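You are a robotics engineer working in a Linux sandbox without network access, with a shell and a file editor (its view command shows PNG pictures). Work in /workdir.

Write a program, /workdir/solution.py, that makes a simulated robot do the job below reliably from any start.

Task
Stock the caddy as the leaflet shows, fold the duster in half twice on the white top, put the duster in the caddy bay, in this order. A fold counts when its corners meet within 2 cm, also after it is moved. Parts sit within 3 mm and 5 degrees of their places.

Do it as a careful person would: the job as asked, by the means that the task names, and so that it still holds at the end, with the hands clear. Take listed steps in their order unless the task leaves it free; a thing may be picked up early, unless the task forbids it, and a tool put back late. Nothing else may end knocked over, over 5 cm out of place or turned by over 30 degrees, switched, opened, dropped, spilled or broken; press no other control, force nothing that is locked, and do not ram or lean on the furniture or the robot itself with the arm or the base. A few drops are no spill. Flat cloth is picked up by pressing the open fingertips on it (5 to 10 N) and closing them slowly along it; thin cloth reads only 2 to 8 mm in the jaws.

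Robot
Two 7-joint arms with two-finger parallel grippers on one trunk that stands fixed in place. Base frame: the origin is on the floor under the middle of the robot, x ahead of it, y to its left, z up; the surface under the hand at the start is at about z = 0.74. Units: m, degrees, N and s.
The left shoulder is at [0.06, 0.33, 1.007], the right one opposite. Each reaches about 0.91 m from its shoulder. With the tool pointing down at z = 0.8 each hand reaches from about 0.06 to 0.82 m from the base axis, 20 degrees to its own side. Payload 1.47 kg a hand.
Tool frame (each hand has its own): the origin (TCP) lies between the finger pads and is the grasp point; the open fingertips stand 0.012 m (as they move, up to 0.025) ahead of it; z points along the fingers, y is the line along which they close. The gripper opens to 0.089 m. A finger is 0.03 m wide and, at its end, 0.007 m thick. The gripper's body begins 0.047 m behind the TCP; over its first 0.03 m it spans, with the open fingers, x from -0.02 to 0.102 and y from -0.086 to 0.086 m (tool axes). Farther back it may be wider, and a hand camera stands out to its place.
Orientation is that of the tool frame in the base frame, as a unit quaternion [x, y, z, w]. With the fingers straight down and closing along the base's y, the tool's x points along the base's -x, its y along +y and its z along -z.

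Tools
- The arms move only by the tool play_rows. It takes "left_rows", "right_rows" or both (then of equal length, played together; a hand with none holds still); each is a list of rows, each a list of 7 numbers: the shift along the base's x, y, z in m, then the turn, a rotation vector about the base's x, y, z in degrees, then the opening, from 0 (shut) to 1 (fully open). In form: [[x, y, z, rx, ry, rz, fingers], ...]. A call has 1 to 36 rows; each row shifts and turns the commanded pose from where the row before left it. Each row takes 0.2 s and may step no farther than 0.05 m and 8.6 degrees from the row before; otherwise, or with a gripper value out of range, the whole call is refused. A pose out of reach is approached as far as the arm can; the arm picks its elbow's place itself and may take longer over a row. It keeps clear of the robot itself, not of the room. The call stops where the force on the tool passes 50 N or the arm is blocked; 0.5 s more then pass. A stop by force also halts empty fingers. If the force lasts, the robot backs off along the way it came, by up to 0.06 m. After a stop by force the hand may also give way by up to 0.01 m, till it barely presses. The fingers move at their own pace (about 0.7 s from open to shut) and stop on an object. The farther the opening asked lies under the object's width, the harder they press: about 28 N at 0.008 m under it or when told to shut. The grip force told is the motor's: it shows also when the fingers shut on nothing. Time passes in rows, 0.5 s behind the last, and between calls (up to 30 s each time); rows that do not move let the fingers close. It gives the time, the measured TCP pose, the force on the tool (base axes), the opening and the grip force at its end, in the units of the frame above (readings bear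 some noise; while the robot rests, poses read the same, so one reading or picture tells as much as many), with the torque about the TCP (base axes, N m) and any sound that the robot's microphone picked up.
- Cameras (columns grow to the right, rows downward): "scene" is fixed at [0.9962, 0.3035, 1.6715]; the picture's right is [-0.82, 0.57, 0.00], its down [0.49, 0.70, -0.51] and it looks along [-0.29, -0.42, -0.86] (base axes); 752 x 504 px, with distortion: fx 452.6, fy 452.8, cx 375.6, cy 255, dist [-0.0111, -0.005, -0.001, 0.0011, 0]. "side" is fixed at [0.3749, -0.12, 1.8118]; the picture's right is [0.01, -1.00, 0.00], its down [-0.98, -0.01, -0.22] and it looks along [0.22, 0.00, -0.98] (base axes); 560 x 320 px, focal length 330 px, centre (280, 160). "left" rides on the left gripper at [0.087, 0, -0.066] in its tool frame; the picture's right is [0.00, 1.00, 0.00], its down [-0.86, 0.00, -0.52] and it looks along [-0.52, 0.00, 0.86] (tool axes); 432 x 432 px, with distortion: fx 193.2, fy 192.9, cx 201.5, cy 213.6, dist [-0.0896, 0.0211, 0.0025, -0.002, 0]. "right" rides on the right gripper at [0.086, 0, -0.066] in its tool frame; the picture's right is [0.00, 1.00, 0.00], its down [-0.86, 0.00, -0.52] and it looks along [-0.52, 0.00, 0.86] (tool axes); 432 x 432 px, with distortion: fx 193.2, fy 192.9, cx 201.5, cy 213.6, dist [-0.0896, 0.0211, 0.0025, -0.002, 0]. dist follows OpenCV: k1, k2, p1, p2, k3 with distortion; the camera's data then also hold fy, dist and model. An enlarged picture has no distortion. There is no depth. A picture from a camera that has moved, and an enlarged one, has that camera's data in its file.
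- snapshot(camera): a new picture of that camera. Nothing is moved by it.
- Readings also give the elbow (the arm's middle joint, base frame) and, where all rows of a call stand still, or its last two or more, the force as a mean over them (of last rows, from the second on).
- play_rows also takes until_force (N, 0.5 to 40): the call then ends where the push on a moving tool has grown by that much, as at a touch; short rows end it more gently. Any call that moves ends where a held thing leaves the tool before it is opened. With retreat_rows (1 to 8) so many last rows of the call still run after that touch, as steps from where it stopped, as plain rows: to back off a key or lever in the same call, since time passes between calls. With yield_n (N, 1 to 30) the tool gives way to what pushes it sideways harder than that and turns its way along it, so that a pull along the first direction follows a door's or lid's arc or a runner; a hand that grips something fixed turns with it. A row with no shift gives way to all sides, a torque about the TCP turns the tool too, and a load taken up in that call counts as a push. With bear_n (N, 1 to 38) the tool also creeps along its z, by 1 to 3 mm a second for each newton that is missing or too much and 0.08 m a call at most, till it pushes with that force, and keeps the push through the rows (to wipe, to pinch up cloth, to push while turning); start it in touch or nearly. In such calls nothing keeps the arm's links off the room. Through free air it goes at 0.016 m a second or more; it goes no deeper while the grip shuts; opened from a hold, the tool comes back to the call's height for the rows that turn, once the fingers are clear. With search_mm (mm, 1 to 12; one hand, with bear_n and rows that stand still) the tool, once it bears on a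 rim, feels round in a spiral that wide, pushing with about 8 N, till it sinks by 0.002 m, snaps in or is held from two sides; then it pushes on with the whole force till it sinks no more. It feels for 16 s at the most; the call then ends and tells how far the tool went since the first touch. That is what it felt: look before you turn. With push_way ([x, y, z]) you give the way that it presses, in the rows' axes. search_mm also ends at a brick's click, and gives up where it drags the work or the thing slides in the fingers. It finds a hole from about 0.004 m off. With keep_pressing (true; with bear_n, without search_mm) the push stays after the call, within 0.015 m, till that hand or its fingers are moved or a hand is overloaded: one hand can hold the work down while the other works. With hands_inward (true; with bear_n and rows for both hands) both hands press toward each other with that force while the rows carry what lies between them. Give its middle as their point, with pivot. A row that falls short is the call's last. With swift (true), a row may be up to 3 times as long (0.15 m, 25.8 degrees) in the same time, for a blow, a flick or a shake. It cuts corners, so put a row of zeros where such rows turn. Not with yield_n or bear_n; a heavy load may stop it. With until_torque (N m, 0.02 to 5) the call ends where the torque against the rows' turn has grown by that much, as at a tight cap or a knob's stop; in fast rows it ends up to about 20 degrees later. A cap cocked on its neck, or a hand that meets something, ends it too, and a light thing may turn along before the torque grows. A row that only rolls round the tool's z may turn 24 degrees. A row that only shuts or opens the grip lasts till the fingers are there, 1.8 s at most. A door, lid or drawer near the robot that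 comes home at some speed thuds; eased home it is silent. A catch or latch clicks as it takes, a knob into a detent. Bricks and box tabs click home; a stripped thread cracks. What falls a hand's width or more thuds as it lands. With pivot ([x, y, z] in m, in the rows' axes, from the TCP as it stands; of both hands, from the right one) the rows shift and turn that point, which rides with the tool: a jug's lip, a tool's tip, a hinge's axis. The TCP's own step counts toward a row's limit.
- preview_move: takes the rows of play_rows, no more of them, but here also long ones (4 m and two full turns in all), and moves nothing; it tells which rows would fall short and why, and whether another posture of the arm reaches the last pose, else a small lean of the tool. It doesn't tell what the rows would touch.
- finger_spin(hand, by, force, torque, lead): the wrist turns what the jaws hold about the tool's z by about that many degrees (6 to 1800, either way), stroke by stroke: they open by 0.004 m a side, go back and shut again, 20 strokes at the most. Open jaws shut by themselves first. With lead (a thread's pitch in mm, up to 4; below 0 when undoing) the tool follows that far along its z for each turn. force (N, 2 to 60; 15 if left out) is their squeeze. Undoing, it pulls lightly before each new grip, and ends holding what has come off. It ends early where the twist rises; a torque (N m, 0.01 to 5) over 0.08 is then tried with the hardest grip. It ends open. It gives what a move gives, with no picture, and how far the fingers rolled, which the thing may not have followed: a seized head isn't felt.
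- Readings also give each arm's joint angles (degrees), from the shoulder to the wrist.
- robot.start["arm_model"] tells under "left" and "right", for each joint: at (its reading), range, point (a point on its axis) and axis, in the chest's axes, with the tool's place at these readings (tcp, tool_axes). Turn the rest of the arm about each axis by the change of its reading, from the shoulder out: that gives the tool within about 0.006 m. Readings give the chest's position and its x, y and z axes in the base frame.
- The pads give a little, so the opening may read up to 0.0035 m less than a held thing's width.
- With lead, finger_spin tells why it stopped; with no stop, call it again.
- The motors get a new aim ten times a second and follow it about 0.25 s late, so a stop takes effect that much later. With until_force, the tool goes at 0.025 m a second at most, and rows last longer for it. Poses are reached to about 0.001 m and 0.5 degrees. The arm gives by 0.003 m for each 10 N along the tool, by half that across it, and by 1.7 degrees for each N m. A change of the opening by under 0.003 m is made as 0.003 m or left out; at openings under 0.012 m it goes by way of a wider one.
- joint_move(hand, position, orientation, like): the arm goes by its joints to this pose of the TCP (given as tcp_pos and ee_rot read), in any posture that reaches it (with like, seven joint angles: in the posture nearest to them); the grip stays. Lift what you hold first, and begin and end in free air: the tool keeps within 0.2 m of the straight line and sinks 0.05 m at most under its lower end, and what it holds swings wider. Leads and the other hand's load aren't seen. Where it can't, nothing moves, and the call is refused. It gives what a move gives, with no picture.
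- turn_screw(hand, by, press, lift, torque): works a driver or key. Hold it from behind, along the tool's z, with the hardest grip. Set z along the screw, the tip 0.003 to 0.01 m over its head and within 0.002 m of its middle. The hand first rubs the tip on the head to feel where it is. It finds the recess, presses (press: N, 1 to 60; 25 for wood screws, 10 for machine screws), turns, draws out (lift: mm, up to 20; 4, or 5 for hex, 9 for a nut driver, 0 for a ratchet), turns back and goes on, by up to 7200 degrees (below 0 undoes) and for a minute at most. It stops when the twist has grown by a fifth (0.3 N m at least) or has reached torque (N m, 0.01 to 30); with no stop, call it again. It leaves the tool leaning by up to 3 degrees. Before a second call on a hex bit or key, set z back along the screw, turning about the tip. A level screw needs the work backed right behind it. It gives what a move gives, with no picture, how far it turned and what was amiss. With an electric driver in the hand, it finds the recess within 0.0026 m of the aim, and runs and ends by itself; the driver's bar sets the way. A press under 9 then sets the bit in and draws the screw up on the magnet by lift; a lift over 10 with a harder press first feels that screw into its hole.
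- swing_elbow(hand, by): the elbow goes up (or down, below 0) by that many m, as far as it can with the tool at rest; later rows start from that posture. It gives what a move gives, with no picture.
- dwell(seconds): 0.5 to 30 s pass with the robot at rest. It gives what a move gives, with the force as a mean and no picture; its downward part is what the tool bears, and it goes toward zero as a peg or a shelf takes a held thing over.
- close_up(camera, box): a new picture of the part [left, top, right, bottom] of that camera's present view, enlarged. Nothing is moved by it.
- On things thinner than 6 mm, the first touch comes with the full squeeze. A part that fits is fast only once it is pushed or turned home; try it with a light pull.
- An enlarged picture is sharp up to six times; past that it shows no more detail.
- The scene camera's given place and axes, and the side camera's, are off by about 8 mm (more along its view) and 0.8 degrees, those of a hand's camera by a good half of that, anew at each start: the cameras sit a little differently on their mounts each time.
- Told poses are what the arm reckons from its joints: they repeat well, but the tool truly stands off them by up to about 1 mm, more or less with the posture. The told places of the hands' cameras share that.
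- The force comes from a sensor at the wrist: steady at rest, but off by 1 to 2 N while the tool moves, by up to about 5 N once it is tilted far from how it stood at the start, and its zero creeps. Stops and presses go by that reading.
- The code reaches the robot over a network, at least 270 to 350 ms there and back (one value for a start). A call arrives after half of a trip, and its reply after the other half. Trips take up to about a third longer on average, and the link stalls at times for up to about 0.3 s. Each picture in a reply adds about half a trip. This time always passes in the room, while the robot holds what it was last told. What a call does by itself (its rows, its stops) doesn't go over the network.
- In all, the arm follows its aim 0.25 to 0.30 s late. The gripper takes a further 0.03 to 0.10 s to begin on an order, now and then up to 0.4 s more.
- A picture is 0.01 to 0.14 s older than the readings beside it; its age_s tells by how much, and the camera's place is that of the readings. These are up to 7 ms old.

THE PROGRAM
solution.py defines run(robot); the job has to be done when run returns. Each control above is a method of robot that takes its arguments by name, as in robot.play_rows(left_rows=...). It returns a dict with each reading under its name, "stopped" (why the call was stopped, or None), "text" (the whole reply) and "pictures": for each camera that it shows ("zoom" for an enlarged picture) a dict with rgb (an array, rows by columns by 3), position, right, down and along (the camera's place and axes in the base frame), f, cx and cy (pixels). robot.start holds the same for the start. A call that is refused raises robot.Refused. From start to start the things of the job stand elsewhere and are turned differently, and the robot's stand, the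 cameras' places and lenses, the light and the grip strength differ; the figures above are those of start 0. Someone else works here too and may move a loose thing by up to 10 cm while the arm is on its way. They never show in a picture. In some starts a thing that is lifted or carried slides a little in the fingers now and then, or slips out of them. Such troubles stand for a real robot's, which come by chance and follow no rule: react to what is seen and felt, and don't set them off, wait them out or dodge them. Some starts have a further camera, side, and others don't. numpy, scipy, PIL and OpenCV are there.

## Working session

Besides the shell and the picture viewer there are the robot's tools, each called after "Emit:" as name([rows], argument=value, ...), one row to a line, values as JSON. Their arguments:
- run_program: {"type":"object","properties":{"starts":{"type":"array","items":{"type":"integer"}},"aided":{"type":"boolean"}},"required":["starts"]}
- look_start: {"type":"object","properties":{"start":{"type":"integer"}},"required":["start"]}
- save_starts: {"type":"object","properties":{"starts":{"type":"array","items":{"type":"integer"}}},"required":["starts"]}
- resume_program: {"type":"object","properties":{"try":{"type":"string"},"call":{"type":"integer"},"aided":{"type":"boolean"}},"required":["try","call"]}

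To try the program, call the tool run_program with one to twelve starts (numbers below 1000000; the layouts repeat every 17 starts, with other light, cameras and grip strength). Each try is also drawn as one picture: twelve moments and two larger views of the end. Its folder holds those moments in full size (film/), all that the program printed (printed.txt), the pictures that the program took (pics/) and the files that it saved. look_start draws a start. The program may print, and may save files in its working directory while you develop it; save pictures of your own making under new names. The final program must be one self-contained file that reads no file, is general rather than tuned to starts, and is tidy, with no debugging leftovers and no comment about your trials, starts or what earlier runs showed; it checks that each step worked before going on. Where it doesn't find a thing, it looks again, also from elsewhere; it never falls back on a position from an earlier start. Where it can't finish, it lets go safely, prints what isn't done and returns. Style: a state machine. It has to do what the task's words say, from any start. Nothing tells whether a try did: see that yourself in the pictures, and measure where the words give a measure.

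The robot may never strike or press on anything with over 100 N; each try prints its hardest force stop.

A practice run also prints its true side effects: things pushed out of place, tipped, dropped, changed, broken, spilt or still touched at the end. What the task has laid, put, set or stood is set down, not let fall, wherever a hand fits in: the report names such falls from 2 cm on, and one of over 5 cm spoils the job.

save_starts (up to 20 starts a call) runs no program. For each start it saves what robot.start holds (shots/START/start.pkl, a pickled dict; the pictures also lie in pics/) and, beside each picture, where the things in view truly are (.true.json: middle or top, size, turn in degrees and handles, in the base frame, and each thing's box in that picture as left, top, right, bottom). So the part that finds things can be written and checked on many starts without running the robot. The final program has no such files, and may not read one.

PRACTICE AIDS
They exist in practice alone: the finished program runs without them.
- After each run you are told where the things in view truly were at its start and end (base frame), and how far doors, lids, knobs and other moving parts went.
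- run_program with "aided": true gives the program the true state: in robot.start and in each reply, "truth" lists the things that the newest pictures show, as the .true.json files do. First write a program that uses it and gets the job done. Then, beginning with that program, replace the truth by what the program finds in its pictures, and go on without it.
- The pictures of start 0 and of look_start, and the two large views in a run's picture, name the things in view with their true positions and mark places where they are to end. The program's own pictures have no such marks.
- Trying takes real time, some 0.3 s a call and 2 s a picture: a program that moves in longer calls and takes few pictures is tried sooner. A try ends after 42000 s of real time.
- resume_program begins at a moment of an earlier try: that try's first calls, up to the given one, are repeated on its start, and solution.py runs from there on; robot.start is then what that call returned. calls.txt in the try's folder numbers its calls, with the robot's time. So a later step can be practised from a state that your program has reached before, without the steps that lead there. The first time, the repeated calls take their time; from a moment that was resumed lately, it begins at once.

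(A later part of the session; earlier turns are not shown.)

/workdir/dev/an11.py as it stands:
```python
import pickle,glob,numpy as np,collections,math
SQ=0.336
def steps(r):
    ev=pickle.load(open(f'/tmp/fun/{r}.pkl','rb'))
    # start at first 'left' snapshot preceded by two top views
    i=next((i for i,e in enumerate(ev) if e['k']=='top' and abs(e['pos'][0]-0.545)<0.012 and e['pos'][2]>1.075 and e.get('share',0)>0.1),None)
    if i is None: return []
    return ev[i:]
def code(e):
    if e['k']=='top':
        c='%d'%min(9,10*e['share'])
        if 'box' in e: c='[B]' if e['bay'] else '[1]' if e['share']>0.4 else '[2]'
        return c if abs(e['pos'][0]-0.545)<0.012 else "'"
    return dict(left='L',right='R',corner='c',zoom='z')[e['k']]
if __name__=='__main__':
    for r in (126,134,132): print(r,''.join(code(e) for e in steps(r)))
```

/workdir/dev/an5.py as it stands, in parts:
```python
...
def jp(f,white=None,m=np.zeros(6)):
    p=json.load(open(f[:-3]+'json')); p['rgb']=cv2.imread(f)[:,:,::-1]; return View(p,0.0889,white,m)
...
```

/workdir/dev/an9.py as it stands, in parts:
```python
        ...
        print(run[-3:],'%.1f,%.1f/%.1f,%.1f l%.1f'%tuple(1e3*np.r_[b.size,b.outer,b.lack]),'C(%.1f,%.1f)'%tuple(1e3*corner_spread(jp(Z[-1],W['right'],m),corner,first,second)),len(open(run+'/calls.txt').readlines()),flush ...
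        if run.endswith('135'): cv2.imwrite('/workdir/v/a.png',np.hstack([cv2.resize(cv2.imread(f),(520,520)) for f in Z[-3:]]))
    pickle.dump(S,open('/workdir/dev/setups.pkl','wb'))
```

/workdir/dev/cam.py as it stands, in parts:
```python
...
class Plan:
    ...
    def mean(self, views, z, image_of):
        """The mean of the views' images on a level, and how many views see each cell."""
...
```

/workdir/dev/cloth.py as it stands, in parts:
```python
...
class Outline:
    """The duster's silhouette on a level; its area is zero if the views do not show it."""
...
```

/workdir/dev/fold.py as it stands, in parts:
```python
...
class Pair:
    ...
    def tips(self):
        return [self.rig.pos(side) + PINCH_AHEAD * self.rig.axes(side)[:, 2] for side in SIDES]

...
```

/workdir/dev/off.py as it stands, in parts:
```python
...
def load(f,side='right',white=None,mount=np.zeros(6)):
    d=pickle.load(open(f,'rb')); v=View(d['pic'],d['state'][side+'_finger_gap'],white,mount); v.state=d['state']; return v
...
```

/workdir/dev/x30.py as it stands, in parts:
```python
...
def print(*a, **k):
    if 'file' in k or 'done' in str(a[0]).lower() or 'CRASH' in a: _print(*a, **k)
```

```bash
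cd /workdir/dev; cat > an12.py <<'E'
from an11 import *
import re,os
rows=[]
for f in sorted(glob.glob('/tmp/fun/*.pkl')):
    r=os.path.basename(f)[:3]; ev=steps(r)
    s=''.join({'[B]':'B','[1]':'H','[2]':'Q'}.get(code(e),code(e)) for e in ev)
    for m in re.finditer(r"([\dHQB])c*('*)(?:(LR)|(L+)(\d)(R?)|(R+))",s):
        i,j=m.start(),m.end()
        if j>=len(ev) or ev[j]['k']!='top': continue
        nxt=s.find('H',j)
        d=dict(r=r,n=ev[i]['n'],start=m.group(1),share=ev[i]['share'],out=ev[j]['share'],cost=ev[j]['n']-ev[i]['n'],togo=(ev[nxt]['n'] if nxt>=0 else ev[-1]['n']+300)-ev[i]['n'],outc=s[j],txt=m.group(0),i=i,j=j,prev=s[max(0,i-8):i],after=s[j:j+4])
        if m.group(3): d['kind']='pair' if m.group(2) else 'edge'
        elif m.group(4):
            v=ev[m.start(5)]
            if 'rim' not in v: continue
            held=np.array([0.645,0.34]); rim=v['rim'][:,:2]; dist=np.linalg.norm(rim-held,axis=1)
            d.update(kind='two' if m.group(6) else 'drop',tail=dist.max(),mid=v['share'],LL=len(m.group(4)),view=v['f'])
            if m.group(6):
                e=ev[m.start(6)]; p=(e['tcp']+0.02*e['axes'][:,2])[:2]
                d.update(span=math.dist(p,held),totail=math.dist(p,rim[dist.argmax()]),p=p)
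        else: d['kind']='R'
        rows.append(d)
def show(name,sel):
    if sel: print('%-28s n=%3d good=%.2f togo=%4.0f ±%3.0f cost=%2.0f'%(name,len(sel),np.mean([d['out']>0.57 for d in sel]),np.mean([d['togo'] for d in sel]),np.std([d['togo'] for d in sel])/len(sel)**.5,np.mean([d['cost'] for d in sel])))
if __name__=='__main__':
    for k in ('edge','pair','two','drop','R'): show(k,[d for d in rows if d['kind']==k])
    for k in ('two','drop'):
        for a,b in zip((0,.22,.26,.29,.31,.328,.35,.38,.41),(.22,.26,.29,.31,.328,.35,.38,.41,1)): show(f'{k} tail {a}-{b}',[d for d in rows if d['kind']==k and a<=d['tail']<b])
        for a,b in zip((0,.25,.3,.35,.4,.5),(.25,.3,.35,.4,.5,1)): show(f'{k} mid {a}-{b}',[d for d in rows if d['kind']==k and a<=d['mid']<b])
    for a,b in zip((0,.18,.21,.24,.27,.3,.33),(.18,.21,.24,.27,.3,.33,1)): show(f'two span {a}-{b}',[d for d in rows if d['kind']=='two' and a<=d['span']<b])
    for a,b in zip((0,.07,.12,.16,.2,.25),(.07,.12,.16,.2,.25,1)): show(f'two totail {a}-{b}',[d for d in rows if d['kind']=='two' and a<=d['totail']<b])
    for a,b in zip((0,.25,.3,.35,.4,.45,.5,.57,.65),(.25,.3,.35,.4,.45,.5,.57,.65,1)):
        show(f'draw share {a}-{b}',[d for d in rows if d['kind'] in('two','drop') and a<=d['share']<b and d['start'].isdigit()])
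        show(f'   pair share {a}-{b}',[d for d in rows if d['kind']=='pair' and a<=d['share']<b and d['start'].isdigit()])
        show(f'   edge share {a}-{b}',[d for d in rows if d['kind']=='edge' and a<=d['share']<b and d['start'].isdigit()])
    for c in 'HQB':
        for k in ('edge','pair','two','drop'): show(f'{c} {k}',[d for d in rows if d['kind']==k and d['start']==c])
E
python3 an12.py
```

```text
edge                         n=721 good=0.44 togo= 121 ±  7 cost=22
pair                         n= 93 good=0.77 togo= 177 ± 19 cost=24
two                          n=490 good=0.50 togo= 216 ±  9 cost=34
drop                         n=325 good=0.00 togo= 265 ±  9 cost=23
R                            n= 61 good=0.05 togo= 288 ± 12 cost=10
two tail 0-0.22              n=  1 good=0.00 togo= 313 ±  0 cost=34
two tail 0.22-0.26           n=  3 good=0.00 togo= 257 ± 84 cost=41
two tail 0.26-0.29           n=  5 good=0.60 togo= 171 ± 23 cost=35
two tail 0.29-0.31           n=  7 good=0.57 togo= 225 ± 67 cost=36
two tail 0.31-0.328          n= 10 good=0.20 togo= 150 ± 31 cost=33
two tail 0.328-0.35          n=109 good=0.58 togo= 242 ± 22 cost=35
two tail 0.35-0.38           n=198 good=0.42 togo= 224 ± 14 cost=34
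two tail 0.38-0.41           n=139 good=0.55 togo= 195 ± 14 cost=34
two tail 0.41-1              n= 18 good=0.67 togo= 169 ± 45 cost=33
two mid 0-0.25               n=  9 good=0.00 togo= 237 ± 34 cost=33
two mid 0.25-0.3             n= 73 good=0.37 togo= 238 ± 22 cost=34
two mid 0.3-0.35             n=140 good=0.38 togo= 220 ± 15 cost=34
two mid 0.35-0.4             n=118 good=0.56 togo= 214 ± 17 cost=34
two mid 0.4-0.5              n=124 good=0.63 togo= 204 ± 19 cost=34
two mid 0.5-1                n= 26 good=0.77 togo= 199 ± 48 cost=35
drop tail 0-0.22             n= 30 good=0.00 togo= 244 ± 28 cost=23
drop tail 0.22-0.26          n= 27 good=0.00 togo= 272 ± 34 cost=24
drop tail 0.26-0.29          n= 88 good=0.00 togo= 295 ± 19 cost=23
drop tail 0.29-0.31          n= 87 good=0.00 togo= 262 ± 17 cost=24
drop tail 0.31-0.328         n= 81 good=0.00 togo= 250 ± 19 cost=23
drop tail 0.328-0.35         n=  4 good=0.00 togo= 280 ± 77 cost=20
drop tail 0.35-0.38          n=  1 good=0.00 togo= 203 ±  0 cost=35
drop tail 0.38-0.41          n=  1 good=0.00 togo=  92 ±  0 cost=23
drop tail 0.41-1             n=  6 good=0.00 togo= 198 ± 51 cost=24
drop mid 0-0.25              n= 71 good=0.00 togo= 264 ± 20 cost=23
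drop mid 0.25-0.3            n= 95 good=0.00 togo= 291 ± 18 cost=23
drop mid 0.3-0.35            n= 81 good=0.00 togo= 275 ± 18 cost=24
drop mid 0.35-0.4            n= 55 good=0.00 togo= 229 ± 20 cost=23
drop mid 0.4-0.5             n= 19 good=0.00 togo= 218 ± 37 cost=24
drop mid 0.5-1               n=  4 good=0.00 togo= 182 ± 57 cost=25
two span 0-0.18              n=  3 good=0.33 togo= 212 ± 48 cost=35
two span 0.18-0.21           n= 26 good=0.65 togo= 229 ± 31 cost=36
two span 0.21-0.24           n= 63 good=0.59 togo= 201 ± 24 cost=35
two span 0.24-0.27           n=142 good=0.65 togo= 225 ± 18 cost=35
two span 0.27-0.3            n=116 good=0.47 togo= 196 ± 17 cost=33
two span 0.3-0.33            n= 87 good=0.32 togo= 202 ± 19 cost=34
two span 0.33-1              n= 53 good=0.26 togo= 273 ± 26 cost=33
two totail 0-0.07            n=109 good=0.22 togo= 245 ± 17 cost=34
two totail 0.07-0.12         n=113 good=0.35 togo= 224 ± 18 cost=34
two totail 0.12-0.16         n=126 good=0.62 togo= 184 ± 16 cost=34
two totail 0.16-0.2          n= 86 good=0.69 togo= 215 ± 23 cost=35
two totail 0.2-0.25          n= 44 good=0.77 togo= 208 ± 34 cost=34
two totail 0.25-1            n= 12 good=0.83 togo= 244 ± 47 cost=36
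draw share 0-0.25            n=114 good=0.23 togo= 243 ± 18 cost=28
draw share 0.25-0.3          n=117 good=0.16 togo= 274 ± 17 cost=29
draw share 0.3-0.35          n=114 good=0.25 togo= 250 ± 15 cost=30
draw share 0.35-0.4          n=101 good=0.32 togo= 226 ± 18 cost=30
draw share 0.4-0.45          n= 72 good=0.36 togo= 216 ± 23 cost=31
   pair share 0.4-0.45       n=  1 good=0.00 togo= 127 ±  0 cost=27
   edge share 0.4-0.45       n=  5 good=0.20 togo= 371 ±200 cost=21
draw share 0.45-0.5          n= 76 good=0.41 togo= 236 ± 20 cost=30
   pair share 0.45-0.5       n= 18 good=0.78 togo= 156 ± 21 cost=24
   edge share 0.45-0.5       n=  8 good=0.25 togo= 186 ± 54 cost=21
draw share 0.5-0.57          n= 48 good=0.44 togo= 213 ± 27 cost=30
   pair share 0.5-0.57       n= 29 good=0.83 togo= 156 ± 31 cost=23
   edge share 0.5-0.57       n=  1 good=1.00 togo=  59 ±  0 cost=21
draw share 0.57-0.65         n= 47 good=0.43 togo= 169 ± 20 cost=31
   pair share 0.57-0.65      n= 22 good=0.82 togo= 158 ± 35 cost=24
   edge share 0.57-0.65      n= 62 good=0.95 togo=  79 ± 15 cost=21
draw share 0.65-1            n= 76 good=0.34 togo= 269 ± 29 cost=31
   pair share 0.65-1         n= 17 good=0.94 togo= 186 ± 50 cost=24
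   edge share 0.65-1         n=413 good=0.50 togo=  77 ±  8 cost=20
H edge                       n=232 good=0.19 togo= 203 ± 12 cost=26
H two                        n=  2 good=0.50 togo= 125 ± 39 cost=32
H drop                       n=  3 good=0.00 togo= 170 ± 42 cost=24
Q pair                       n=  6 good=0.00 togo= 392 ±118 cost=29
Q two                        n= 22 good=0.64 togo= 156 ± 18 cost=36
Q drop                       n= 16 good=0.00 togo= 210 ± 29 cost=26
B drop                       n=  7 good=0.00 togo= 209 ± 29 cost=22
```

```bash
cd /workdir/dev; export OMP_NUM_THREADS=1 OPENBLAS_NUM_THREADS=1; cat > an13.py <<'E'
from an12 import rows
from an5 import *
import multiprocessing as mp
cv2.setNumThreads(1)
S={k[-3:]:v for k,v in pickle.load(open('setups.pkl','rb')).items()}
by={(d['r'],d['i']):d for d in rows}
for d in rows:
    n=by.get((d['r'],d['j'])); d['next']=n['kind'] if n else None
    d['V']=0 if d['outc']=='H' else 78 if d['next']=='edge' and d['out']>0.55 else 165 if d['next']=='pair' else np.interp(d['out'],(0.27,0.5),(260,215))
two=[d for d in rows if d['kind'] in('two','drop')]
def f(d):
    W,m,top=S[d['r']]; o=Outline([jp(d['view'],W['right'],m)],top+0.006)
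    return [(t.point,t.way,t.merit) for t in o.tips()],o.rim
with mp.Pool(2) as P: R=P.map(f,two,20)
for d,(t,rim) in zip(two,R): d['tips']=t; d['rim']=rim
pickle.dump(rows,open('/tmp/rows.pkl','wb'))
E
time python3 an13.py; cat > an14.py <<'E'
import pickle,numpy as np,math
rows=pickle.load(open('/tmp/rows.pkl','rb'))
held=np.array([0.645,0.34,0])
two=[d for d in rows if d['kind']=='two' and d['tips']]
for d in two:
    d['tailp']=d['rim'][np.linalg.norm(d['rim']-held,axis=1).argmax()]
    ax=(d['tailp']-held)/np.linalg.norm(d['tailp']-held); nm=np.array([-ax[1],ax[0],0])
    d['T']=[dict(p=p,m=m,tt=math.dist(p,d['tailp']),sp=math.dist(p,held),lat=(p-held)@nm) for p,w,m in d['tips'] if math.dist(p,held)>0.17]
    d['c']=min(d['T'],key=lambda t:math.dist(t['p'][:2],d['p'])) if d['T'] else None
two=[d for d in two if d['c']]
def show(name,sel):
    if sel: print('%-34s n=%3d good=%.2f edge=%.2f V=%4.0f togo=%4.0f'%(name,len(sel),np.mean([d['out']>0.57 for d in sel]),np.mean([d['V']<80 for d in sel]),np.mean([d['V'] for d in sel]),np.mean([d['togo']-d['cost'] for d in sel])))
def bins(name,key,e,sel=None):
    for a,b in zip(e,e[1:]): show(f'{name} {a}..{b}',[d for d in (two if sel is None else sel) if a<=key(d)<b])
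if __name__=='__main__':
    bins('tt',lambda d:d['c']['tt'],(0,.03,.06,.09,.12,.15,.2,1))
    bins('sp',lambda d:d['c']['sp'],(0,.22,.25,.28,.31,.34,.37,1))
    bins('lat',lambda d:d['c']['lat'],(-1,-.15,-.1,-.06,-.02,.02,.06,.1,.15,1))
    for lo,hi in((0,.06),(.06,.12),(.12,1)):
        bins(f'tt{lo} merit',lambda d:d['c']['m'],(-9,0,.2,.4,.55,.7,1),[d for d in two if lo<=d['c']['tt']<hi])
        bins(f'tt{lo} tail',lambda d:d['tail'],(0,.328,.35,.37,.39,1),[d for d in two if lo<=d['c']['tt']<hi])
    for lo,hi in((0,.06),(.06,.12)):
        near=[d for d in two if lo<=d['c']['tt']<hi]
        bins(f'tt{lo} alt merit',lambda d:max([t['m'] for t in d['T'] if t['tt']>=.12],default=-5),(-9,-4,0,.2,.4,.55,.7,1),near)
E
python3 an14.py
```

```text
tt 0..0.03                         n= 80 good=0.21 edge=0.04 V= 209 togo= 216
tt 0.03..0.06                      n=  9 good=0.11 edge=0.00 V= 205 togo= 200
tt 0.06..0.09                      n= 51 good=0.29 edge=0.16 V= 193 togo= 209
tt 0.09..0.12                      n= 70 good=0.33 edge=0.14 V= 192 togo= 180
tt 0.12..0.15                      n= 92 good=0.62 edge=0.46 V= 150 togo= 141
tt 0.15..0.2                       n=125 good=0.65 edge=0.42 V= 158 togo= 181
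tt 0.2..1                          n= 63 good=0.79 edge=0.49 V= 147 togo= 180
sp 0..0.22                         n= 20 good=0.50 edge=0.10 V= 196 togo= 221
sp 0.22..0.25                      n= 40 good=0.60 edge=0.28 V= 182 togo= 186
sp 0.25..0.28                      n=105 good=0.60 edge=0.41 V= 161 togo= 194
sp 0.28..0.31                      n=144 good=0.61 edge=0.42 V= 156 togo= 153
sp 0.31..0.34                      n=106 good=0.41 edge=0.25 V= 176 togo= 173
sp 0.34..0.37                      n= 49 good=0.10 edge=0.02 V= 211 togo= 222
sp 0.37..1                         n= 26 good=0.42 edge=0.04 V= 197 togo= 218
lat -1..-0.15                      n= 22 good=0.95 edge=0.55 V= 137 togo= 220
lat -0.15..-0.1                    n= 87 good=0.60 edge=0.32 V= 163 togo= 186
lat -0.1..-0.06                    n= 71 good=0.30 edge=0.14 V= 200 togo= 187
lat -0.06..-0.02                   n= 29 good=0.24 edge=0.10 V= 202 togo= 220
lat -0.02..0.02                    n= 79 good=0.22 edge=0.04 V= 209 togo= 218
lat 0.02..0.06                     n= 23 good=0.22 edge=0.09 V= 197 togo= 193
lat 0.06..0.1                      n= 78 good=0.55 edge=0.35 V= 164 togo= 165
lat 0.1..0.15                      n= 80 good=0.76 edge=0.61 V= 134 togo= 137
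lat 0.15..1                        n= 21 good=0.81 edge=0.57 V= 136 togo= 146
tt0 merit -9..0                    n=  1 good=0.00 edge=0.00 V= 260 togo= 279
tt0 merit 0..0.2                   n=  1 good=0.00 edge=0.00 V= 219 togo= 290
tt0 merit 0.2..0.4                 n=  5 good=0.00 edge=0.00 V= 192 togo= 228
tt0 merit 0.4..0.55                n= 22 good=0.23 edge=0.05 V= 209 togo= 163
tt0 merit 0.55..0.7                n= 32 good=0.22 edge=0.06 V= 205 togo= 218
tt0 merit 0.7..1                   n= 28 good=0.21 edge=0.00 V= 213 togo= 243
tt0 tail 0..0.328                  n= 15 good=0.13 edge=0.07 V= 215 togo= 182
tt0 tail 0.328..0.35               n= 19 good=0.16 edge=0.05 V= 211 togo= 212
tt0 tail 0.35..0.37                n= 22 good=0.09 edge=0.00 V= 215 togo= 236
tt0 tail 0.37..0.39                n= 19 good=0.16 edge=0.00 V= 216 togo= 276
tt0 tail 0.39..1                   n= 14 good=0.57 edge=0.07 V= 178 togo= 135
tt0.06 merit -9..0                 n=  7 good=0.29 edge=0.00 V= 199 togo= 202
tt0.06 merit 0..0.2                n= 22 good=0.14 edge=0.05 V= 210 togo= 169
tt0.06 merit 0.2..0.4              n= 44 good=0.25 edge=0.16 V= 193 togo= 239
tt0.06 merit 0.4..0.55             n= 31 good=0.42 edge=0.19 V= 186 togo= 173
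tt0.06 merit 0.55..0.7             n= 14 good=0.50 edge=0.29 V= 176 togo= 142
tt0.06 merit 0.7..1                n=  3 good=0.67 edge=0.00 V= 182 togo=  81
tt0.06 tail 0..0.328               n=  6 good=0.50 edge=0.50 V= 142 togo=  62
tt0.06 tail 0.328..0.35            n= 30 good=0.47 edge=0.20 V= 190 togo= 234
tt0.06 tail 0.35..0.37             n= 36 good=0.28 edge=0.06 V= 205 togo= 184
tt0.06 tail 0.37..0.39             n= 26 good=0.19 edge=0.12 V= 195 togo= 184
tt0.06 tail 0.39..1                n= 23 good=0.26 edge=0.17 V= 186 togo= 192
tt0.12 merit -9..0                 n= 25 good=0.44 edge=0.24 V= 191 togo= 218
tt0.12 merit 0..0.2                n= 48 good=0.58 edge=0.40 V= 163 togo= 179
tt0.12 merit 0.2..0.4              n= 82 good=0.59 edge=0.40 V= 161 togo= 160
tt0.12 merit 0.4..0.55             n= 50 good=0.74 edge=0.50 V= 140 togo= 147
tt0.12 merit 0.55..0.7             n= 46 good=0.80 edge=0.63 V= 126 togo= 148
tt0.12 merit 0.7..1                n= 29 good=0.93 edge=0.45 V= 146 togo= 192
tt0.12 tail 0..0.328               n=  5 good=0.80 edge=0.60 V= 123 togo= 201
tt0.12 tail 0.328..0.35            n= 60 good=0.77 edge=0.38 V= 159 togo= 193
tt0.12 tail 0.35..0.37             n= 77 good=0.57 edge=0.40 V= 162 togo= 208
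tt0.12 tail 0.37..0.39             n= 69 good=0.67 edge=0.51 V= 147 togo= 139
tt0.12 tail 0.39..1                n= 69 good=0.70 edge=0.48 V= 147 togo= 127
tt0 alt merit -9..-4               n=  8 good=0.38 edge=0.12 V= 202 togo= 206
tt0 alt merit -4..0                n= 36 good=0.17 edge=0.03 V= 205 togo= 226
tt0 alt merit 0..0.2               n= 20 good=0.10 edge=0.00 V= 217 togo= 288
tt0 alt merit 0.2..0.4             n= 15 good=0.13 edge=0.00 V= 208 togo= 139
tt0 alt merit 0.4..0.55            n=  2 good=0.50 edge=0.00 V= 222 togo= 233
tt0 alt merit 0.55..0.7            n=  3 good=0.33 edge=0.33 V= 180 togo=  94
tt0 alt merit 0.7..1               n=  5 good=0.60 edge=0.00 V= 221 togo= 138
tt0.06 alt merit -9..-4            n= 18 good=0.56 edge=0.28 V= 166 togo= 126
tt0.06 alt merit -4..0             n= 50 good=0.32 edge=0.12 V= 197 togo= 214
tt0.06 alt merit 0..0.2            n= 23 good=0.22 edge=0.17 V= 192 togo= 187
tt0.06 alt merit 0.2..0.4          n= 16 good=0.19 edge=0.00 V= 222 togo= 211
tt0.06 alt merit 0.4..0.55         n=  8 good=0.25 edge=0.25 V= 165 togo= 222
tt0.06 alt merit 0.55..0.7         n=  5 good=0.40 edge=0.20 V= 186 togo= 151
tt0.06 alt merit 0.7..1            n=  1 good=0.00 edge=0.00 V= 230 togo=  70
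real	3m23.060s
user	6m1.036s
sys	0m20.498s
```

```bash
cd /workdir/dev; cat > an15.py <<'E'
from an14 import *
def F(t): return [1,np.clip(t['m'],-.5,1),min(t['tt'],.14),min(abs(t['lat']),.15),max(.26-t['sp'],0),max(t['sp']-.31,0),t['lat']>0.03]
for cols in ([0,1,2,3,4,5,6],[0,1,3,4,5],[0,1,3,4],[0,1,2,4],[0,1,3,4,5,6]):
    X=np.array([F(d['c']) for d in two],float)[:,cols]; y=np.array([d['V'] for d in two],float)
    w=np.linalg.lstsq(X,y,rcond=None)[0]; s=np.sqrt(np.diag(np.linalg.inv(X.T@X)))*np.std(y-X@w)
    best=[min(np.array(F(t),float)[cols]@w for t in d['T']) for d in two]
    print(cols,w.round(0),s.round(0),'rel',(w/w[1]).round(1),'res %.1f'%np.std(y-X@w),'now %.0f new %.0f'%(y.mean(),np.mean(best)))
# funnel
import glob,os,re
from an11 import steps,code
import collections
c=collections.Counter(); Q=[]
for f in sorted(glob.glob('/tmp/fun/*.pkl')):
    r=os.path.basename(f)[:3]; ev=steps(r)
    s=''.join({'[B]':'B','[1]':'H','[2]':'Q'}.get(code(e),code(e)) for e in ev)
    for m in re.finditer(r"HccLR(.)",s):
        i=m.start(); dn=ev[m.end()-1]['n']-ev[m.end()-2]['n']
        cross=abs(ev[i+3]['tcp'][1]-ev[i+4]['tcp'][1])<0.1
        if cross: c[m.group(1)]+=1
        if cross and m.group(1)=='Q':
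            j=m.end()-1; q=ev[j]; b=re.match(r"Qc(QR)*Q+(B)(c?)",s[j:])
            fm=lambda e:'%.0f,%.0f/%.0f,%.0f l%.0f'%tuple(1e3*np.r_[e['box'][2],e['box'][3],e['box'][4]])
            fc=lambda e:'C(%.1f,%.1f)'%tuple(1e3*e['C']) if 'C' in e else '-'
            t=''
            if b: k=j+b.start(2); t='BAY '+fm(ev[k])+' '+(fc(ev[k+1]) if k+1<len(ev) else '')+(' DONE' if k+2>=len(ev) else '')
            Q.append((ev[j+1].get('C',[9,9])[0],f"{r} F1 {fc(ev[i+1])} {fc(ev[i+2])} | Q {fm(q)} {fc(ev[j+1])} | {t}"))
print(c)
for _,l in sorted(Q): print(l)
E
python3 an15.py
```

```text
[0, 1, 2, 3, 4, 5, 6] [ 247.  -33. -230. -354.  695. -219.  -21.] [ 12.  13. 172. 164. 242. 187.   6.] rel [ -7.5   1.    7.   10.8 -21.2   6.7   0.6] res 59.9 now 173 new 159
[0, 1, 3, 4, 5] [ 230.  -21. -606.  833. -120.] [  9.  12.  79. 243. 179.] rel [-10.9   1.   28.7 -39.4   5.7] res 60.8 now 173 new 161
[0, 1, 3, 4] [ 227.  -24. -572.  837.] [  8.  11.  60. 243.] rel [ -9.5   1.   24.  -35.1] res 60.8 now 173 new 161
[0, 1, 2, 4] [ 245.  -47. -552.  793.] [  9.  11.  59. 243.] rel [ -5.2   1.   11.7 -16.9] res 61.0 now 173 new 162
[0, 1, 3, 4, 5, 6] [ 236.  -25. -546.  701. -135.  -21.] [  9.  11.  79. 242. 177.   6.] rel [ -9.5   1.   22.  -28.3   5.4   0.9] res 60.0 now 173 new 159
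Counter({'Q': 89, 'H': 31, '4': 18, '2': 9})
134 F1 C(3.2,5.5) C(2.1,3.5) | Q 171,168/176,171 l4 C(0.5,11.5) | BAY 174,168/182,173 l5 C(9.1,15.5)
137 F1 C(0.7,0.0) C(1.1,11.5) | Q 171,167/177,172 l3 C(0.5,8.5) | BAY 171,170/179,175 l3 C(5.1,12.0) DONE
110 F1 C(1.6,14.5) C(4.9,7.0) | Q 171,167/176,171 l4 C(0.7,14.5) | BAY 166,168/174,172 l3 C(2.5,14.0) DONE
119 F1 C(1.1,1.0) C(0.7,2.5) | Q 171,166/176,170 l3 C(0.7,6.0) | BAY 169,169/185,173 l5 C(6.7,11.5) DONE
131 F1 C(2.5,3.0) C(2.5,6.5) | Q 171,168/177,171 l4 C(0.7,5.0) | BAY 172,169/180,172 l4 C(5.6,10.5) DONE
134 F1 C(1.6,10.5) C(2.5,3.0) | Q 171,167/176,170 l3 C(0.7,11.5) | BAY 164,167/170,173 l4 C(1.6,18.0)
105 F1 C(1.6,8.5) C(0.5,0.0) | Q 172,167/176,171 l2 C(1.1,8.0) | BAY 163,169/168,173 l4 C(0.7,12.0) DONE
117 F1 C(4.0,3.5) C(4.2,9.0) | Q 171,166/175,171 l5 C(1.1,3.5) | BAY 168,168/180,172 l3 C(5.0,11.5) DONE
118 F1 C(0.5,2.5) C(2.7,4.5) | Q 170,170/174,174 l4 C(1.1,0.5) | BAY 166,170/174,174 l4 C(3.2,9.5) DONE
133 F1 C(2.5,3.0) C(1.6,2.5) | Q 171,167/177,170 l3 C(1.1,7.5) | BAY 172,169/183,173 l11 C(4.3,14.5)
104 F1 C(2.1,5.5) C(1.4,3.0) | Q 171,167/175,171 l3 C(1.4,4.5) | BAY 167,169/174,173 l5 C(1.8,11.5) DONE
123 F1 C(0.7,0.5) C(1.1,3.0) | Q 170,169/175,172 l2 C(1.4,0.0) | BAY 165,169/174,174 l5 C(2.2,6.5) DONE
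130 F1 C(7.5,6.0) C(2.1,7.0) | Q 171,168/176,171 l3 C(1.4,11.0) | BAY 168,170/175,174 l5 C(5.6,11.5) DONE
136 F1 C(2.8,2.0) C(1.8,9.0) | Q 171,167/176,171 l4 C(1.6,0.5) | BAY 168,169/173,173 l5 C(4.5,5.5) DONE
112 F1 C(0.7,3.0) C(1.1,9.0) | Q 171,169/175,172 l4 C(1.8,6.0) | BAY 164,169/170,176 l5 C(0.7,0.0) DONE
116 F1 C(2.5,11.0) C(0.7,4.0) | Q 171,166/175,169 l2 C(1.8,7.0) | BAY 165,168/169,173 l4 C(3.9,8.0) DONE
116 F1 C(1.8,8.0) C(1.4,1.0) | Q 172,167/176,172 l3 C(2.1,7.0) | 
115 F1 C(3.9,2.5) C(1.6,3.0) | Q 172,170/176,173 l2 C(2.1,4.5) | BAY 164,170/172,174 l4 C(2.5,7.0) DONE
129 F1 C(2.5,5.5) C(1.8,0.5) | Q 172,167/176,172 l3 C(2.1,5.5) | BAY 166,169/173,173 l5 C(1.4,11.5) DONE
106 F1 C(5.3,3.5) C(2.1,3.5) | Q 172,169/177,172 l3 C(2.5,5.0) | BAY 163,170/169,174 l4 C(0.5,12.0) DONE
114 F1 C(1.8,1.0) C(4.9,6.0) | Q 171,168/178,172 l4 C(2.7,2.0) | BAY 164,169/169,174 l4 C(2.1,10.5) DONE
117 F1 C(0.7,2.5) C(6.0,11.0) | Q 171,167/176,171 l3 C(2.7,2.0) | BAY 165,171/174,175 l4 C(3.2,15.0)
120 F1 C(4.0,4.5) C(0.5,11.0) | Q 171,167/175,171 l3 C(2.7,7.5) | BAY 174,168/180,174 l5 C(7.6,11.5) DONE
121 F1 C(3.9,3.0) C(5.6,11.0) | Q 171,168/175,172 l2 C(2.7,6.0) | BAY 170,169/180,173 l4 C(7.1,11.0) DONE
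132 F1 C(1.6,12.0) C(5.0,5.0) | Q 173,168/177,172 l5 C(2.7,14.5) | 
135 F1 C(4.6,3.5) C(5.3,4.5) | Q 172,168/176,172 l3 C(2.8,7.0) | BAY 171,171/186,176 l7 -
113 F1 C(2.7,6.0) C(1.6,2.5) | Q 171,167/175,171 l3 C(3.0,6.5) | BAY 171,169/183,172 l5 C(4.0,9.5) DONE
126 F1 C(3.8,3.5) C(1.6,10.5) | Q 172,168/175,173 l5 C(3.0,12.0) | 
110 F1 C(4.2,6.0) C(1.8,2.0) | Q 172,167/178,171 l3 C(3.2,7.5) | BAY 170,170/179,174 l4 C(8.7,16.0)
135 F1 C(2.1,1.0) C(2.1,6.0) | Q 171,169/176,173 l2 C(3.2,2.0) | BAY 157,172/165,176 l7 C(7.6,6.0) DONE
111 F1 C(1.6,9.0) C(1.6,1.0) | Q 172,167/175,172 l3 C(3.4,8.5) | BAY 167,170/174,174 l4 C(2.1,13.0) DONE
108 F1 C(6.0,5.0) C(1.6,13.0) | Q 171,168/176,171 l3 C(3.6,6.5) | BAY 171,169/186,173 l4 C(3.8,10.0) DONE
121 F1 C(2.9,7.5) C(0.7,1.5) | Q 172,169/175,172 l2 C(3.6,10.0) | 
124 F1 C(3.2,7.0) C(0.7,0.0) | Q 171,167/176,171 l3 C(3.8,10.0) | BAY 167,169/174,174 l7 C(0.7,16.5)
126 F1 C(4.2,3.0) C(2.2,2.0) | Q 171,166/175,171 l3 C(3.8,8.5) | BAY 169,169/180,172 l6 C(7.2,14.0)
103 F1 C(2.5,6.5) C(1.1,0.5) | Q 171,167/175,172 l3 C(3.9,8.0) | BAY 165,172/170,176 l4 C(4.7,9.0) DONE
122 F1 C(3.9,13.5) C(4.6,5.0) | Q 172,167/177,170 l3 C(4.0,18.0) | 
124 F1 C(3.0,2.5) C(3.5,4.5) | Q 171,168/176,173 l4 C(4.0,6.5) | BAY 168,170/179,172 l4 C(7.3,12.5) DONE
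122 F1 C(2.1,6.5) C(1.8,3.0) | Q 172,168/177,171 l2 C(4.5,8.5) | 
133 F1 C(1.4,3.5) C(3.2,4.5) | Q 172,168/176,173 l3 C(5.1,10.0) | BAY 173,168/178,172 l8 C(7.6,11.5) DONE
127 F1 C(2.2,7.5) C(4.5,12.0) | Q 172,168/177,171 l3 C(5.3,2.5) | BAY 170,167/175,172 l4 C(6.0,12.5) DONE
114 F1 C(2.9,8.5) C(3.0,2.5) | Q 172,167/176,171 l2 C(5.5,11.0) | BAY 169,168/179,173 l4 C(4.0,17.5)
125 F1 C(3.4,3.0) C(3.5,10.0) | Q 171,167/176,171 l3 C(5.5,4.0) | BAY 168,170/174,176 l4 C(4.1,9.5) DONE
132 F1 C(3.5,3.5) C(6.0,13.0) | Q 172,169/177,173 l3 C(5.5,6.0) | BAY 174,172/184,174 l7 C(10.0,18.0)
134 F1 C(1.4,10.5) C(2.7,1.5) | Q 172,167/176,171 l2 C(5.7,11.5) | 
127 F1 C(3.6,4.5) C(0.7,4.5) | Q 171,168/176,172 l3 C(5.8,7.5) | 
102 F1 C(4.5,5.5) C(0.5,1.5) | Q 172,168/178,172 l4 C(5.9,4.5) | BAY 170,168/177,173 l4 C(2.5,12.5) DONE
128 F1 C(4.5,4.0) C(3.4,11.0) | Q 171,168/175,173 l3 C(6.0,8.5) | BAY 169,170/176,174 l4 C(6.7,11.0) DONE
122 F1 C(1.8,1.0) C(4.9,12.0) | Q 171,168/175,175 l5 C(6.1,10.5) | BAY 163,170/169,175 l5 C(3.6,15.0) DONE
136 F1 C(6.8,5.0) C(2.2,5.5) | Q 171,171/175,176 l3 C(6.3,5.5) | 
116 F1 C(3.6,4.0) C(1.1,1.0) | Q 171,167/176,170 l2 C(7.1,7.0) | 
129 F1 C(3.8,5.5) C(3.2,5.0) | Q 173,169/177,173 l5 C(7.2,12.0) | 
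114 F1 C(4.5,5.5) C(3.2,2.0) | Q 173,167/178,171 l4 C(7.4,7.5) | 
120 F1 C(4.1,7.5) C(1.6,4.0) | Q 172,166/176,170 l3 C(7.4,9.0) | 
134 F1 C(3.2,2.0) C(4.0,4.5) | Q 174,168/178,172 l6 C(7.5,11.5) | 
132 F1 C(2.9,11.0) C(6.7,6.0) | Q 172,168/178,172 l4 C(7.6,16.0) | 
109 F1 C(2.7,10.5) C(2.1,1.0) | Q 171,166/175,172 l3 C(7.9,12.0) | BAY 165,169/171,177 l3 C(1.1,12.5) DONE
132 F1 C(2.7,12.5) C(4.2,2.5) | Q 172,167/176,171 l3 C(7.9,13.0) | 
110 F1 C(2.1,2.5) C(4.0,11.5) | Q 173,170/179,174 l5 C(8.1,7.5) | 
132 F1 C(8.5,11.0) C(2.1,2.0) | Q 171,168/176,171 l4 C(8.5,10.0) | BAY 169,168/177,172 l4 C(5.1,8.5) DONE
110 F1 C(3.0,10.5) C(4.7,4.0) | Q 174,167/179,170 l7 C(8.5,16.5) | 
103 F1 C(1.6,8.0) C(0.7,0.0) | Q 175,167/180,170 l6 C(8.6,16.5) | 
126 F1 C(2.1,12.5) C(6.7,5.5) | Q 172,168/176,173 l5 C(8.6,11.5) | 
134 F1 C(2.8,2.0) C(4.1,10.0) | Q 172,168/176,176 l4 C(8.6,7.5) | 
121 F1 C(5.5,5.5) C(1.6,13.0) | Q 171,167/176,170 l5 C(10.0,10.5) | 
129 F1 C(4.3,9.5) C(8.5,7.0) | Q 172,169/175,176 l4 C(10.3,15.0) | 
124 F1 C(3.0,7.0) C(4.2,3.5) | Q 171,167/175,171 l2 C(10.7,11.5) | 
133 F1 C(2.2,2.0) C(1.6,8.0) | Q 173,168/180,172 l6 C(11.0,12.5) | 
122 F1 C(4.0,8.0) C(1.1,3.0) | Q 174,167/180,171 l5 C(12.5,12.0) | 
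136 F1 C(5.1,10.5) C(2.9,4.5) | Q 173,169/177,174 l6 C(13.6,12.5) | 
128 F1 C(2.7,10.5) C(0.5,0.0) | Q 174,168/178,178 l4 C(16.0,14.0) | 
105 F1 C(2.7,9.0) C(8.6,5.5) | Q 178,169/184,177 l8 - | 
109 F1 C(2.2,9.0) C(0.5,0.0) | Q 173,163/180,166 l34 - | 
110 F1 C(2.1,6.5) C(4.6,5.0) | Q 171,171/178,180 l28 - | 
110 F1 C(3.2,12.5) C(0.7,0.5) | Q 178,168/182,174 l9 - | 
114 F1 C(1.1,10.5) C(1.1,5.0) | Q 184,177/199,182 l19 - | 
114 F1 C(2.1,1.5) C(1.8,2.5) | Q 178,168/184,174 l8 - | 
116 F1 C(0.5,8.0) C(6.4,6.0) | Q 169,169/175,175 l6 - | 
117 F1 C(2.1,2.5) C(6.7,5.0) | Q 176,169/182,176 l9 - | 
122 F1 C(2.5,13.0) C(9.6,13.5) | Q 174,173/178,186 l8 - | 
122 F1 C(3.0,10.0) C(2.5,1.0) | Q 179,168/186,172 l8 - | 
124 F1 C(5.0,10.5) C(2.5,3.5) | Q 175,167/180,171 l6 - | 
126 F1 C(1.6,1.5) C(1.6,8.0) | Q 180,173/192,180 l16 - | 
128 F1 C(5.6,8.5) C(7.4,5.5) | Q 178,171/189,177 l14 - | 
132 F1 C(1.1,0.5) C(2.7,3.5) | Q 175,170/183,177 l9 - | 
134 F1 C(1.1,7.5) C(0.7,1.0) | Q 176,167/182,171 l4 - | 
134 F1 C(6.3,5.0) C(1.6,2.0) | Q 174,171/182,177 l12 - | 
135 F1 C(1.6,9.0) C(0.7,0.5) | Q 178,169/182,172 l9 - | 
137 F1 C(7.9,6.5) C(7.5,4.0) | Q 180,172/188,182 l13 - | 
```

```bash
cd /workdir/dev; cat > an16.py <<'E'
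import glob,os,re,cv2,numpy as np
from an11 import steps,code
ims=[]
for f in sorted(glob.glob('/tmp/fun/*.pkl')):
    r=os.path.basename(f)[:3]; ev=steps(r)
    s=''.join({'[B]':'B','[1]':'H','[2]':'Q'}.get(code(e),code(e)) for e in ev)
    for m in re.finditer(r"HccLR(?=(.))",s):
        i=m.start(); e=ev[m.end()]
        if abs(ev[i+3]['tcp'][1]-ev[i+4]['tcp'][1])<0.1 and m.group(1)!='Q':
            fm=lambda e:'%.0f,%.0f/%.0f,%.0f l%.0f'%tuple(1e3*np.r_[e['box'][2],e['box'][3],e['box'][4]]) if 'box' in e else ''
            k=s.find('H',m.end()+1)
            print(r,e['n'],m.group(1),e['n']-ev[m.end()-1]['n'],fm(e),s[m.end():m.end()+14],ev[k]['n']-e['n'])
            im=cv2.imread(e['f']); h=im.shape[0]; im=cv2.resize(im[h//4:h*7//8],(200,125),interpolation=cv2.INTER_AREA); cv2.putText(im,f"{r} {m.group(1)} {e['n']-ev[m.end()-1]['n']}",(2,12),0,0.4,(255,0,0)); ims.append((m.group(1),im))
ims=[i for _,i in sorted(ims,key=lambda t:t[0])]; ims+=[0*ims[0]]*(-len(ims)%8)
cv2.imwrite('/workdir/v/a.png',np.vstack([np.hstack(ims[i:i+8]) for i in range(0,len(ims),8)]))
E
python3 an16.py
```

```text
102 365 H 17 170,317/182,330 l38 HLR6LR8LRHccLR 62
103 317 H 18 167,320/181,330 l22 HLR6LR7LRHccLR 62
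105 433 H 17 163,326/170,336 l15 HLR4'L2R4'LL4R 309
105 1254 H 16 169,320/179,329 l16 HLR6LR7LRHLR4' 59
105 1621 2 16  2'L3R5'L33''L3 154
105 1802 H 16 167,320/181,334 l12 HLR4'L33''L22' 176
109 736 4 16  4LR3'LL4R7LR7' 1236
109 1999 4 16  4'L33''L33''L3 166
110 662 4 16  4LR6LR7LRHccLR 60
110 750 H 17 169,320/183,333 l37 HLR6'LL44''LL4 138
110 916 H 16 170,322/183,333 l23 HLR6LR8LRHccLR 59
111 359 H 17 169,322/182,334 l22 HLR6LR8LRHccLR 62
114 979 2 20  2'L22'LL22''L3 261
114 1658 2 17  2'L4R5'L2R7LR6 195
116 820 H 16 167,322/180,332 l10 HLR4'L4R6LR7LR 112
117 979 H 17 169,318/181,330 l22 HLR6LR7LRHccLR 59
117 1065 4 16  4LR3'LL44''LL3 322
120 413 4 17  4LR5'LL33''LL3 563
120 1594 H 16 166,321/177,330 l13 HLR3'L3R6LR7LR 90
121 1486 4 16  4LR3'L4R5'L2R3 250
121 1766 4 19  4'LL33''L33''L 269
121 2062 H 16 170,320/183,334 l22 HLR6LR7LRHccLR 59
121 2920 2 17  2'L4R6LR7LRHcc 69
122 1060 4 19  4'LL33''L44''L 209
122 2306 H 16 167,321/179,332 l14 HLR6LR7LRHccLR 59
124 914 H 16 170,318/182,330 l17 HLR3'LL3R5'LR4 492
126 375 2 17  2'LL22''L22''L 260
126 913 H 17 169,318/182,328 l16 HLR4'L22''L33' 255
126 1195 2 16  2'LL3R2'L3R2'L 746
126 2087 H 16 168,318/182,336 l12 HLR6LR3'L22''L 474
126 2932 H 16 169,317/178,332 l36 HLR6'L3''L3R7L 112
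126 3657 H 16 168,320/179,334 l24 HLR6LRHLRH'L3R 38
127 476 H 16 168,321/179,336 l16 HLR6LR4LRH'L5R 61
128 634 H 16 169,321/180,334 l12 HLR4'LL3R5'L2R 135
128 2161 H 17 169,317/182,330 l20 HLR5LR7LRHcLR4 58
129 363 H 17 167,319/181,330 l9 HLRH'LL33''L2R 21
129 552 4 17  4LR4'LL6R7LR8L 103
129 852 4 19  4'LL22''L22''L 156
129 1080 2 16  2'L4R7LR8LRHcc 71
130 432 H 17 171,324/186,336 l21 HLR5'L4R7LR7LR 93
132 1970 4 17  4LR4'L3R6'LL3R 131
132 2497 2 17  2'L33''L33''L3 133
132 3252 H 16 167,323/180,338 l19 HLR4'L33''L3R4 317
132 3596 2 16  2'L3R2'L33''L3 363
133 392 H 17 168,322/181,334 l15 HLR5'L22''L22' 378
133 1359 4 20  4'L33''L22'''' 122
133 2478 4 16  4LR4'L22''L3R3 142
133 2647 H 16 170,319/182,330 l31 H'L33''LL3R5LR 101
134 1638 H 16 169,320/183,330 l22 HLR6LR7LRHccLR 58
134 2080 4 16  4LR6'L3R6LR7LR 90
134 2316 4 19  4'L44'L4R7LR8L 89
134 2962 H 16 169,317/183,326 l22 HLR4'L4R4'L3R4 462
135 554 H 17 171,320/184,336 l24 HLR6LRHLR5'L3R 39
135 736 4 16  4LR4'L3R5'LR7' 146
135 1570 4 16  4LR5'L44''L33' 216
136 911 H 16 169,323/181,336 l16 HLR6LR7LR8LRHc 80
136 1478 4 17  4LR6LR7LRHccLR 58
136 1564 H 16 170,324/181,334 l25 HLR6'L4R6'LR8L 112
```

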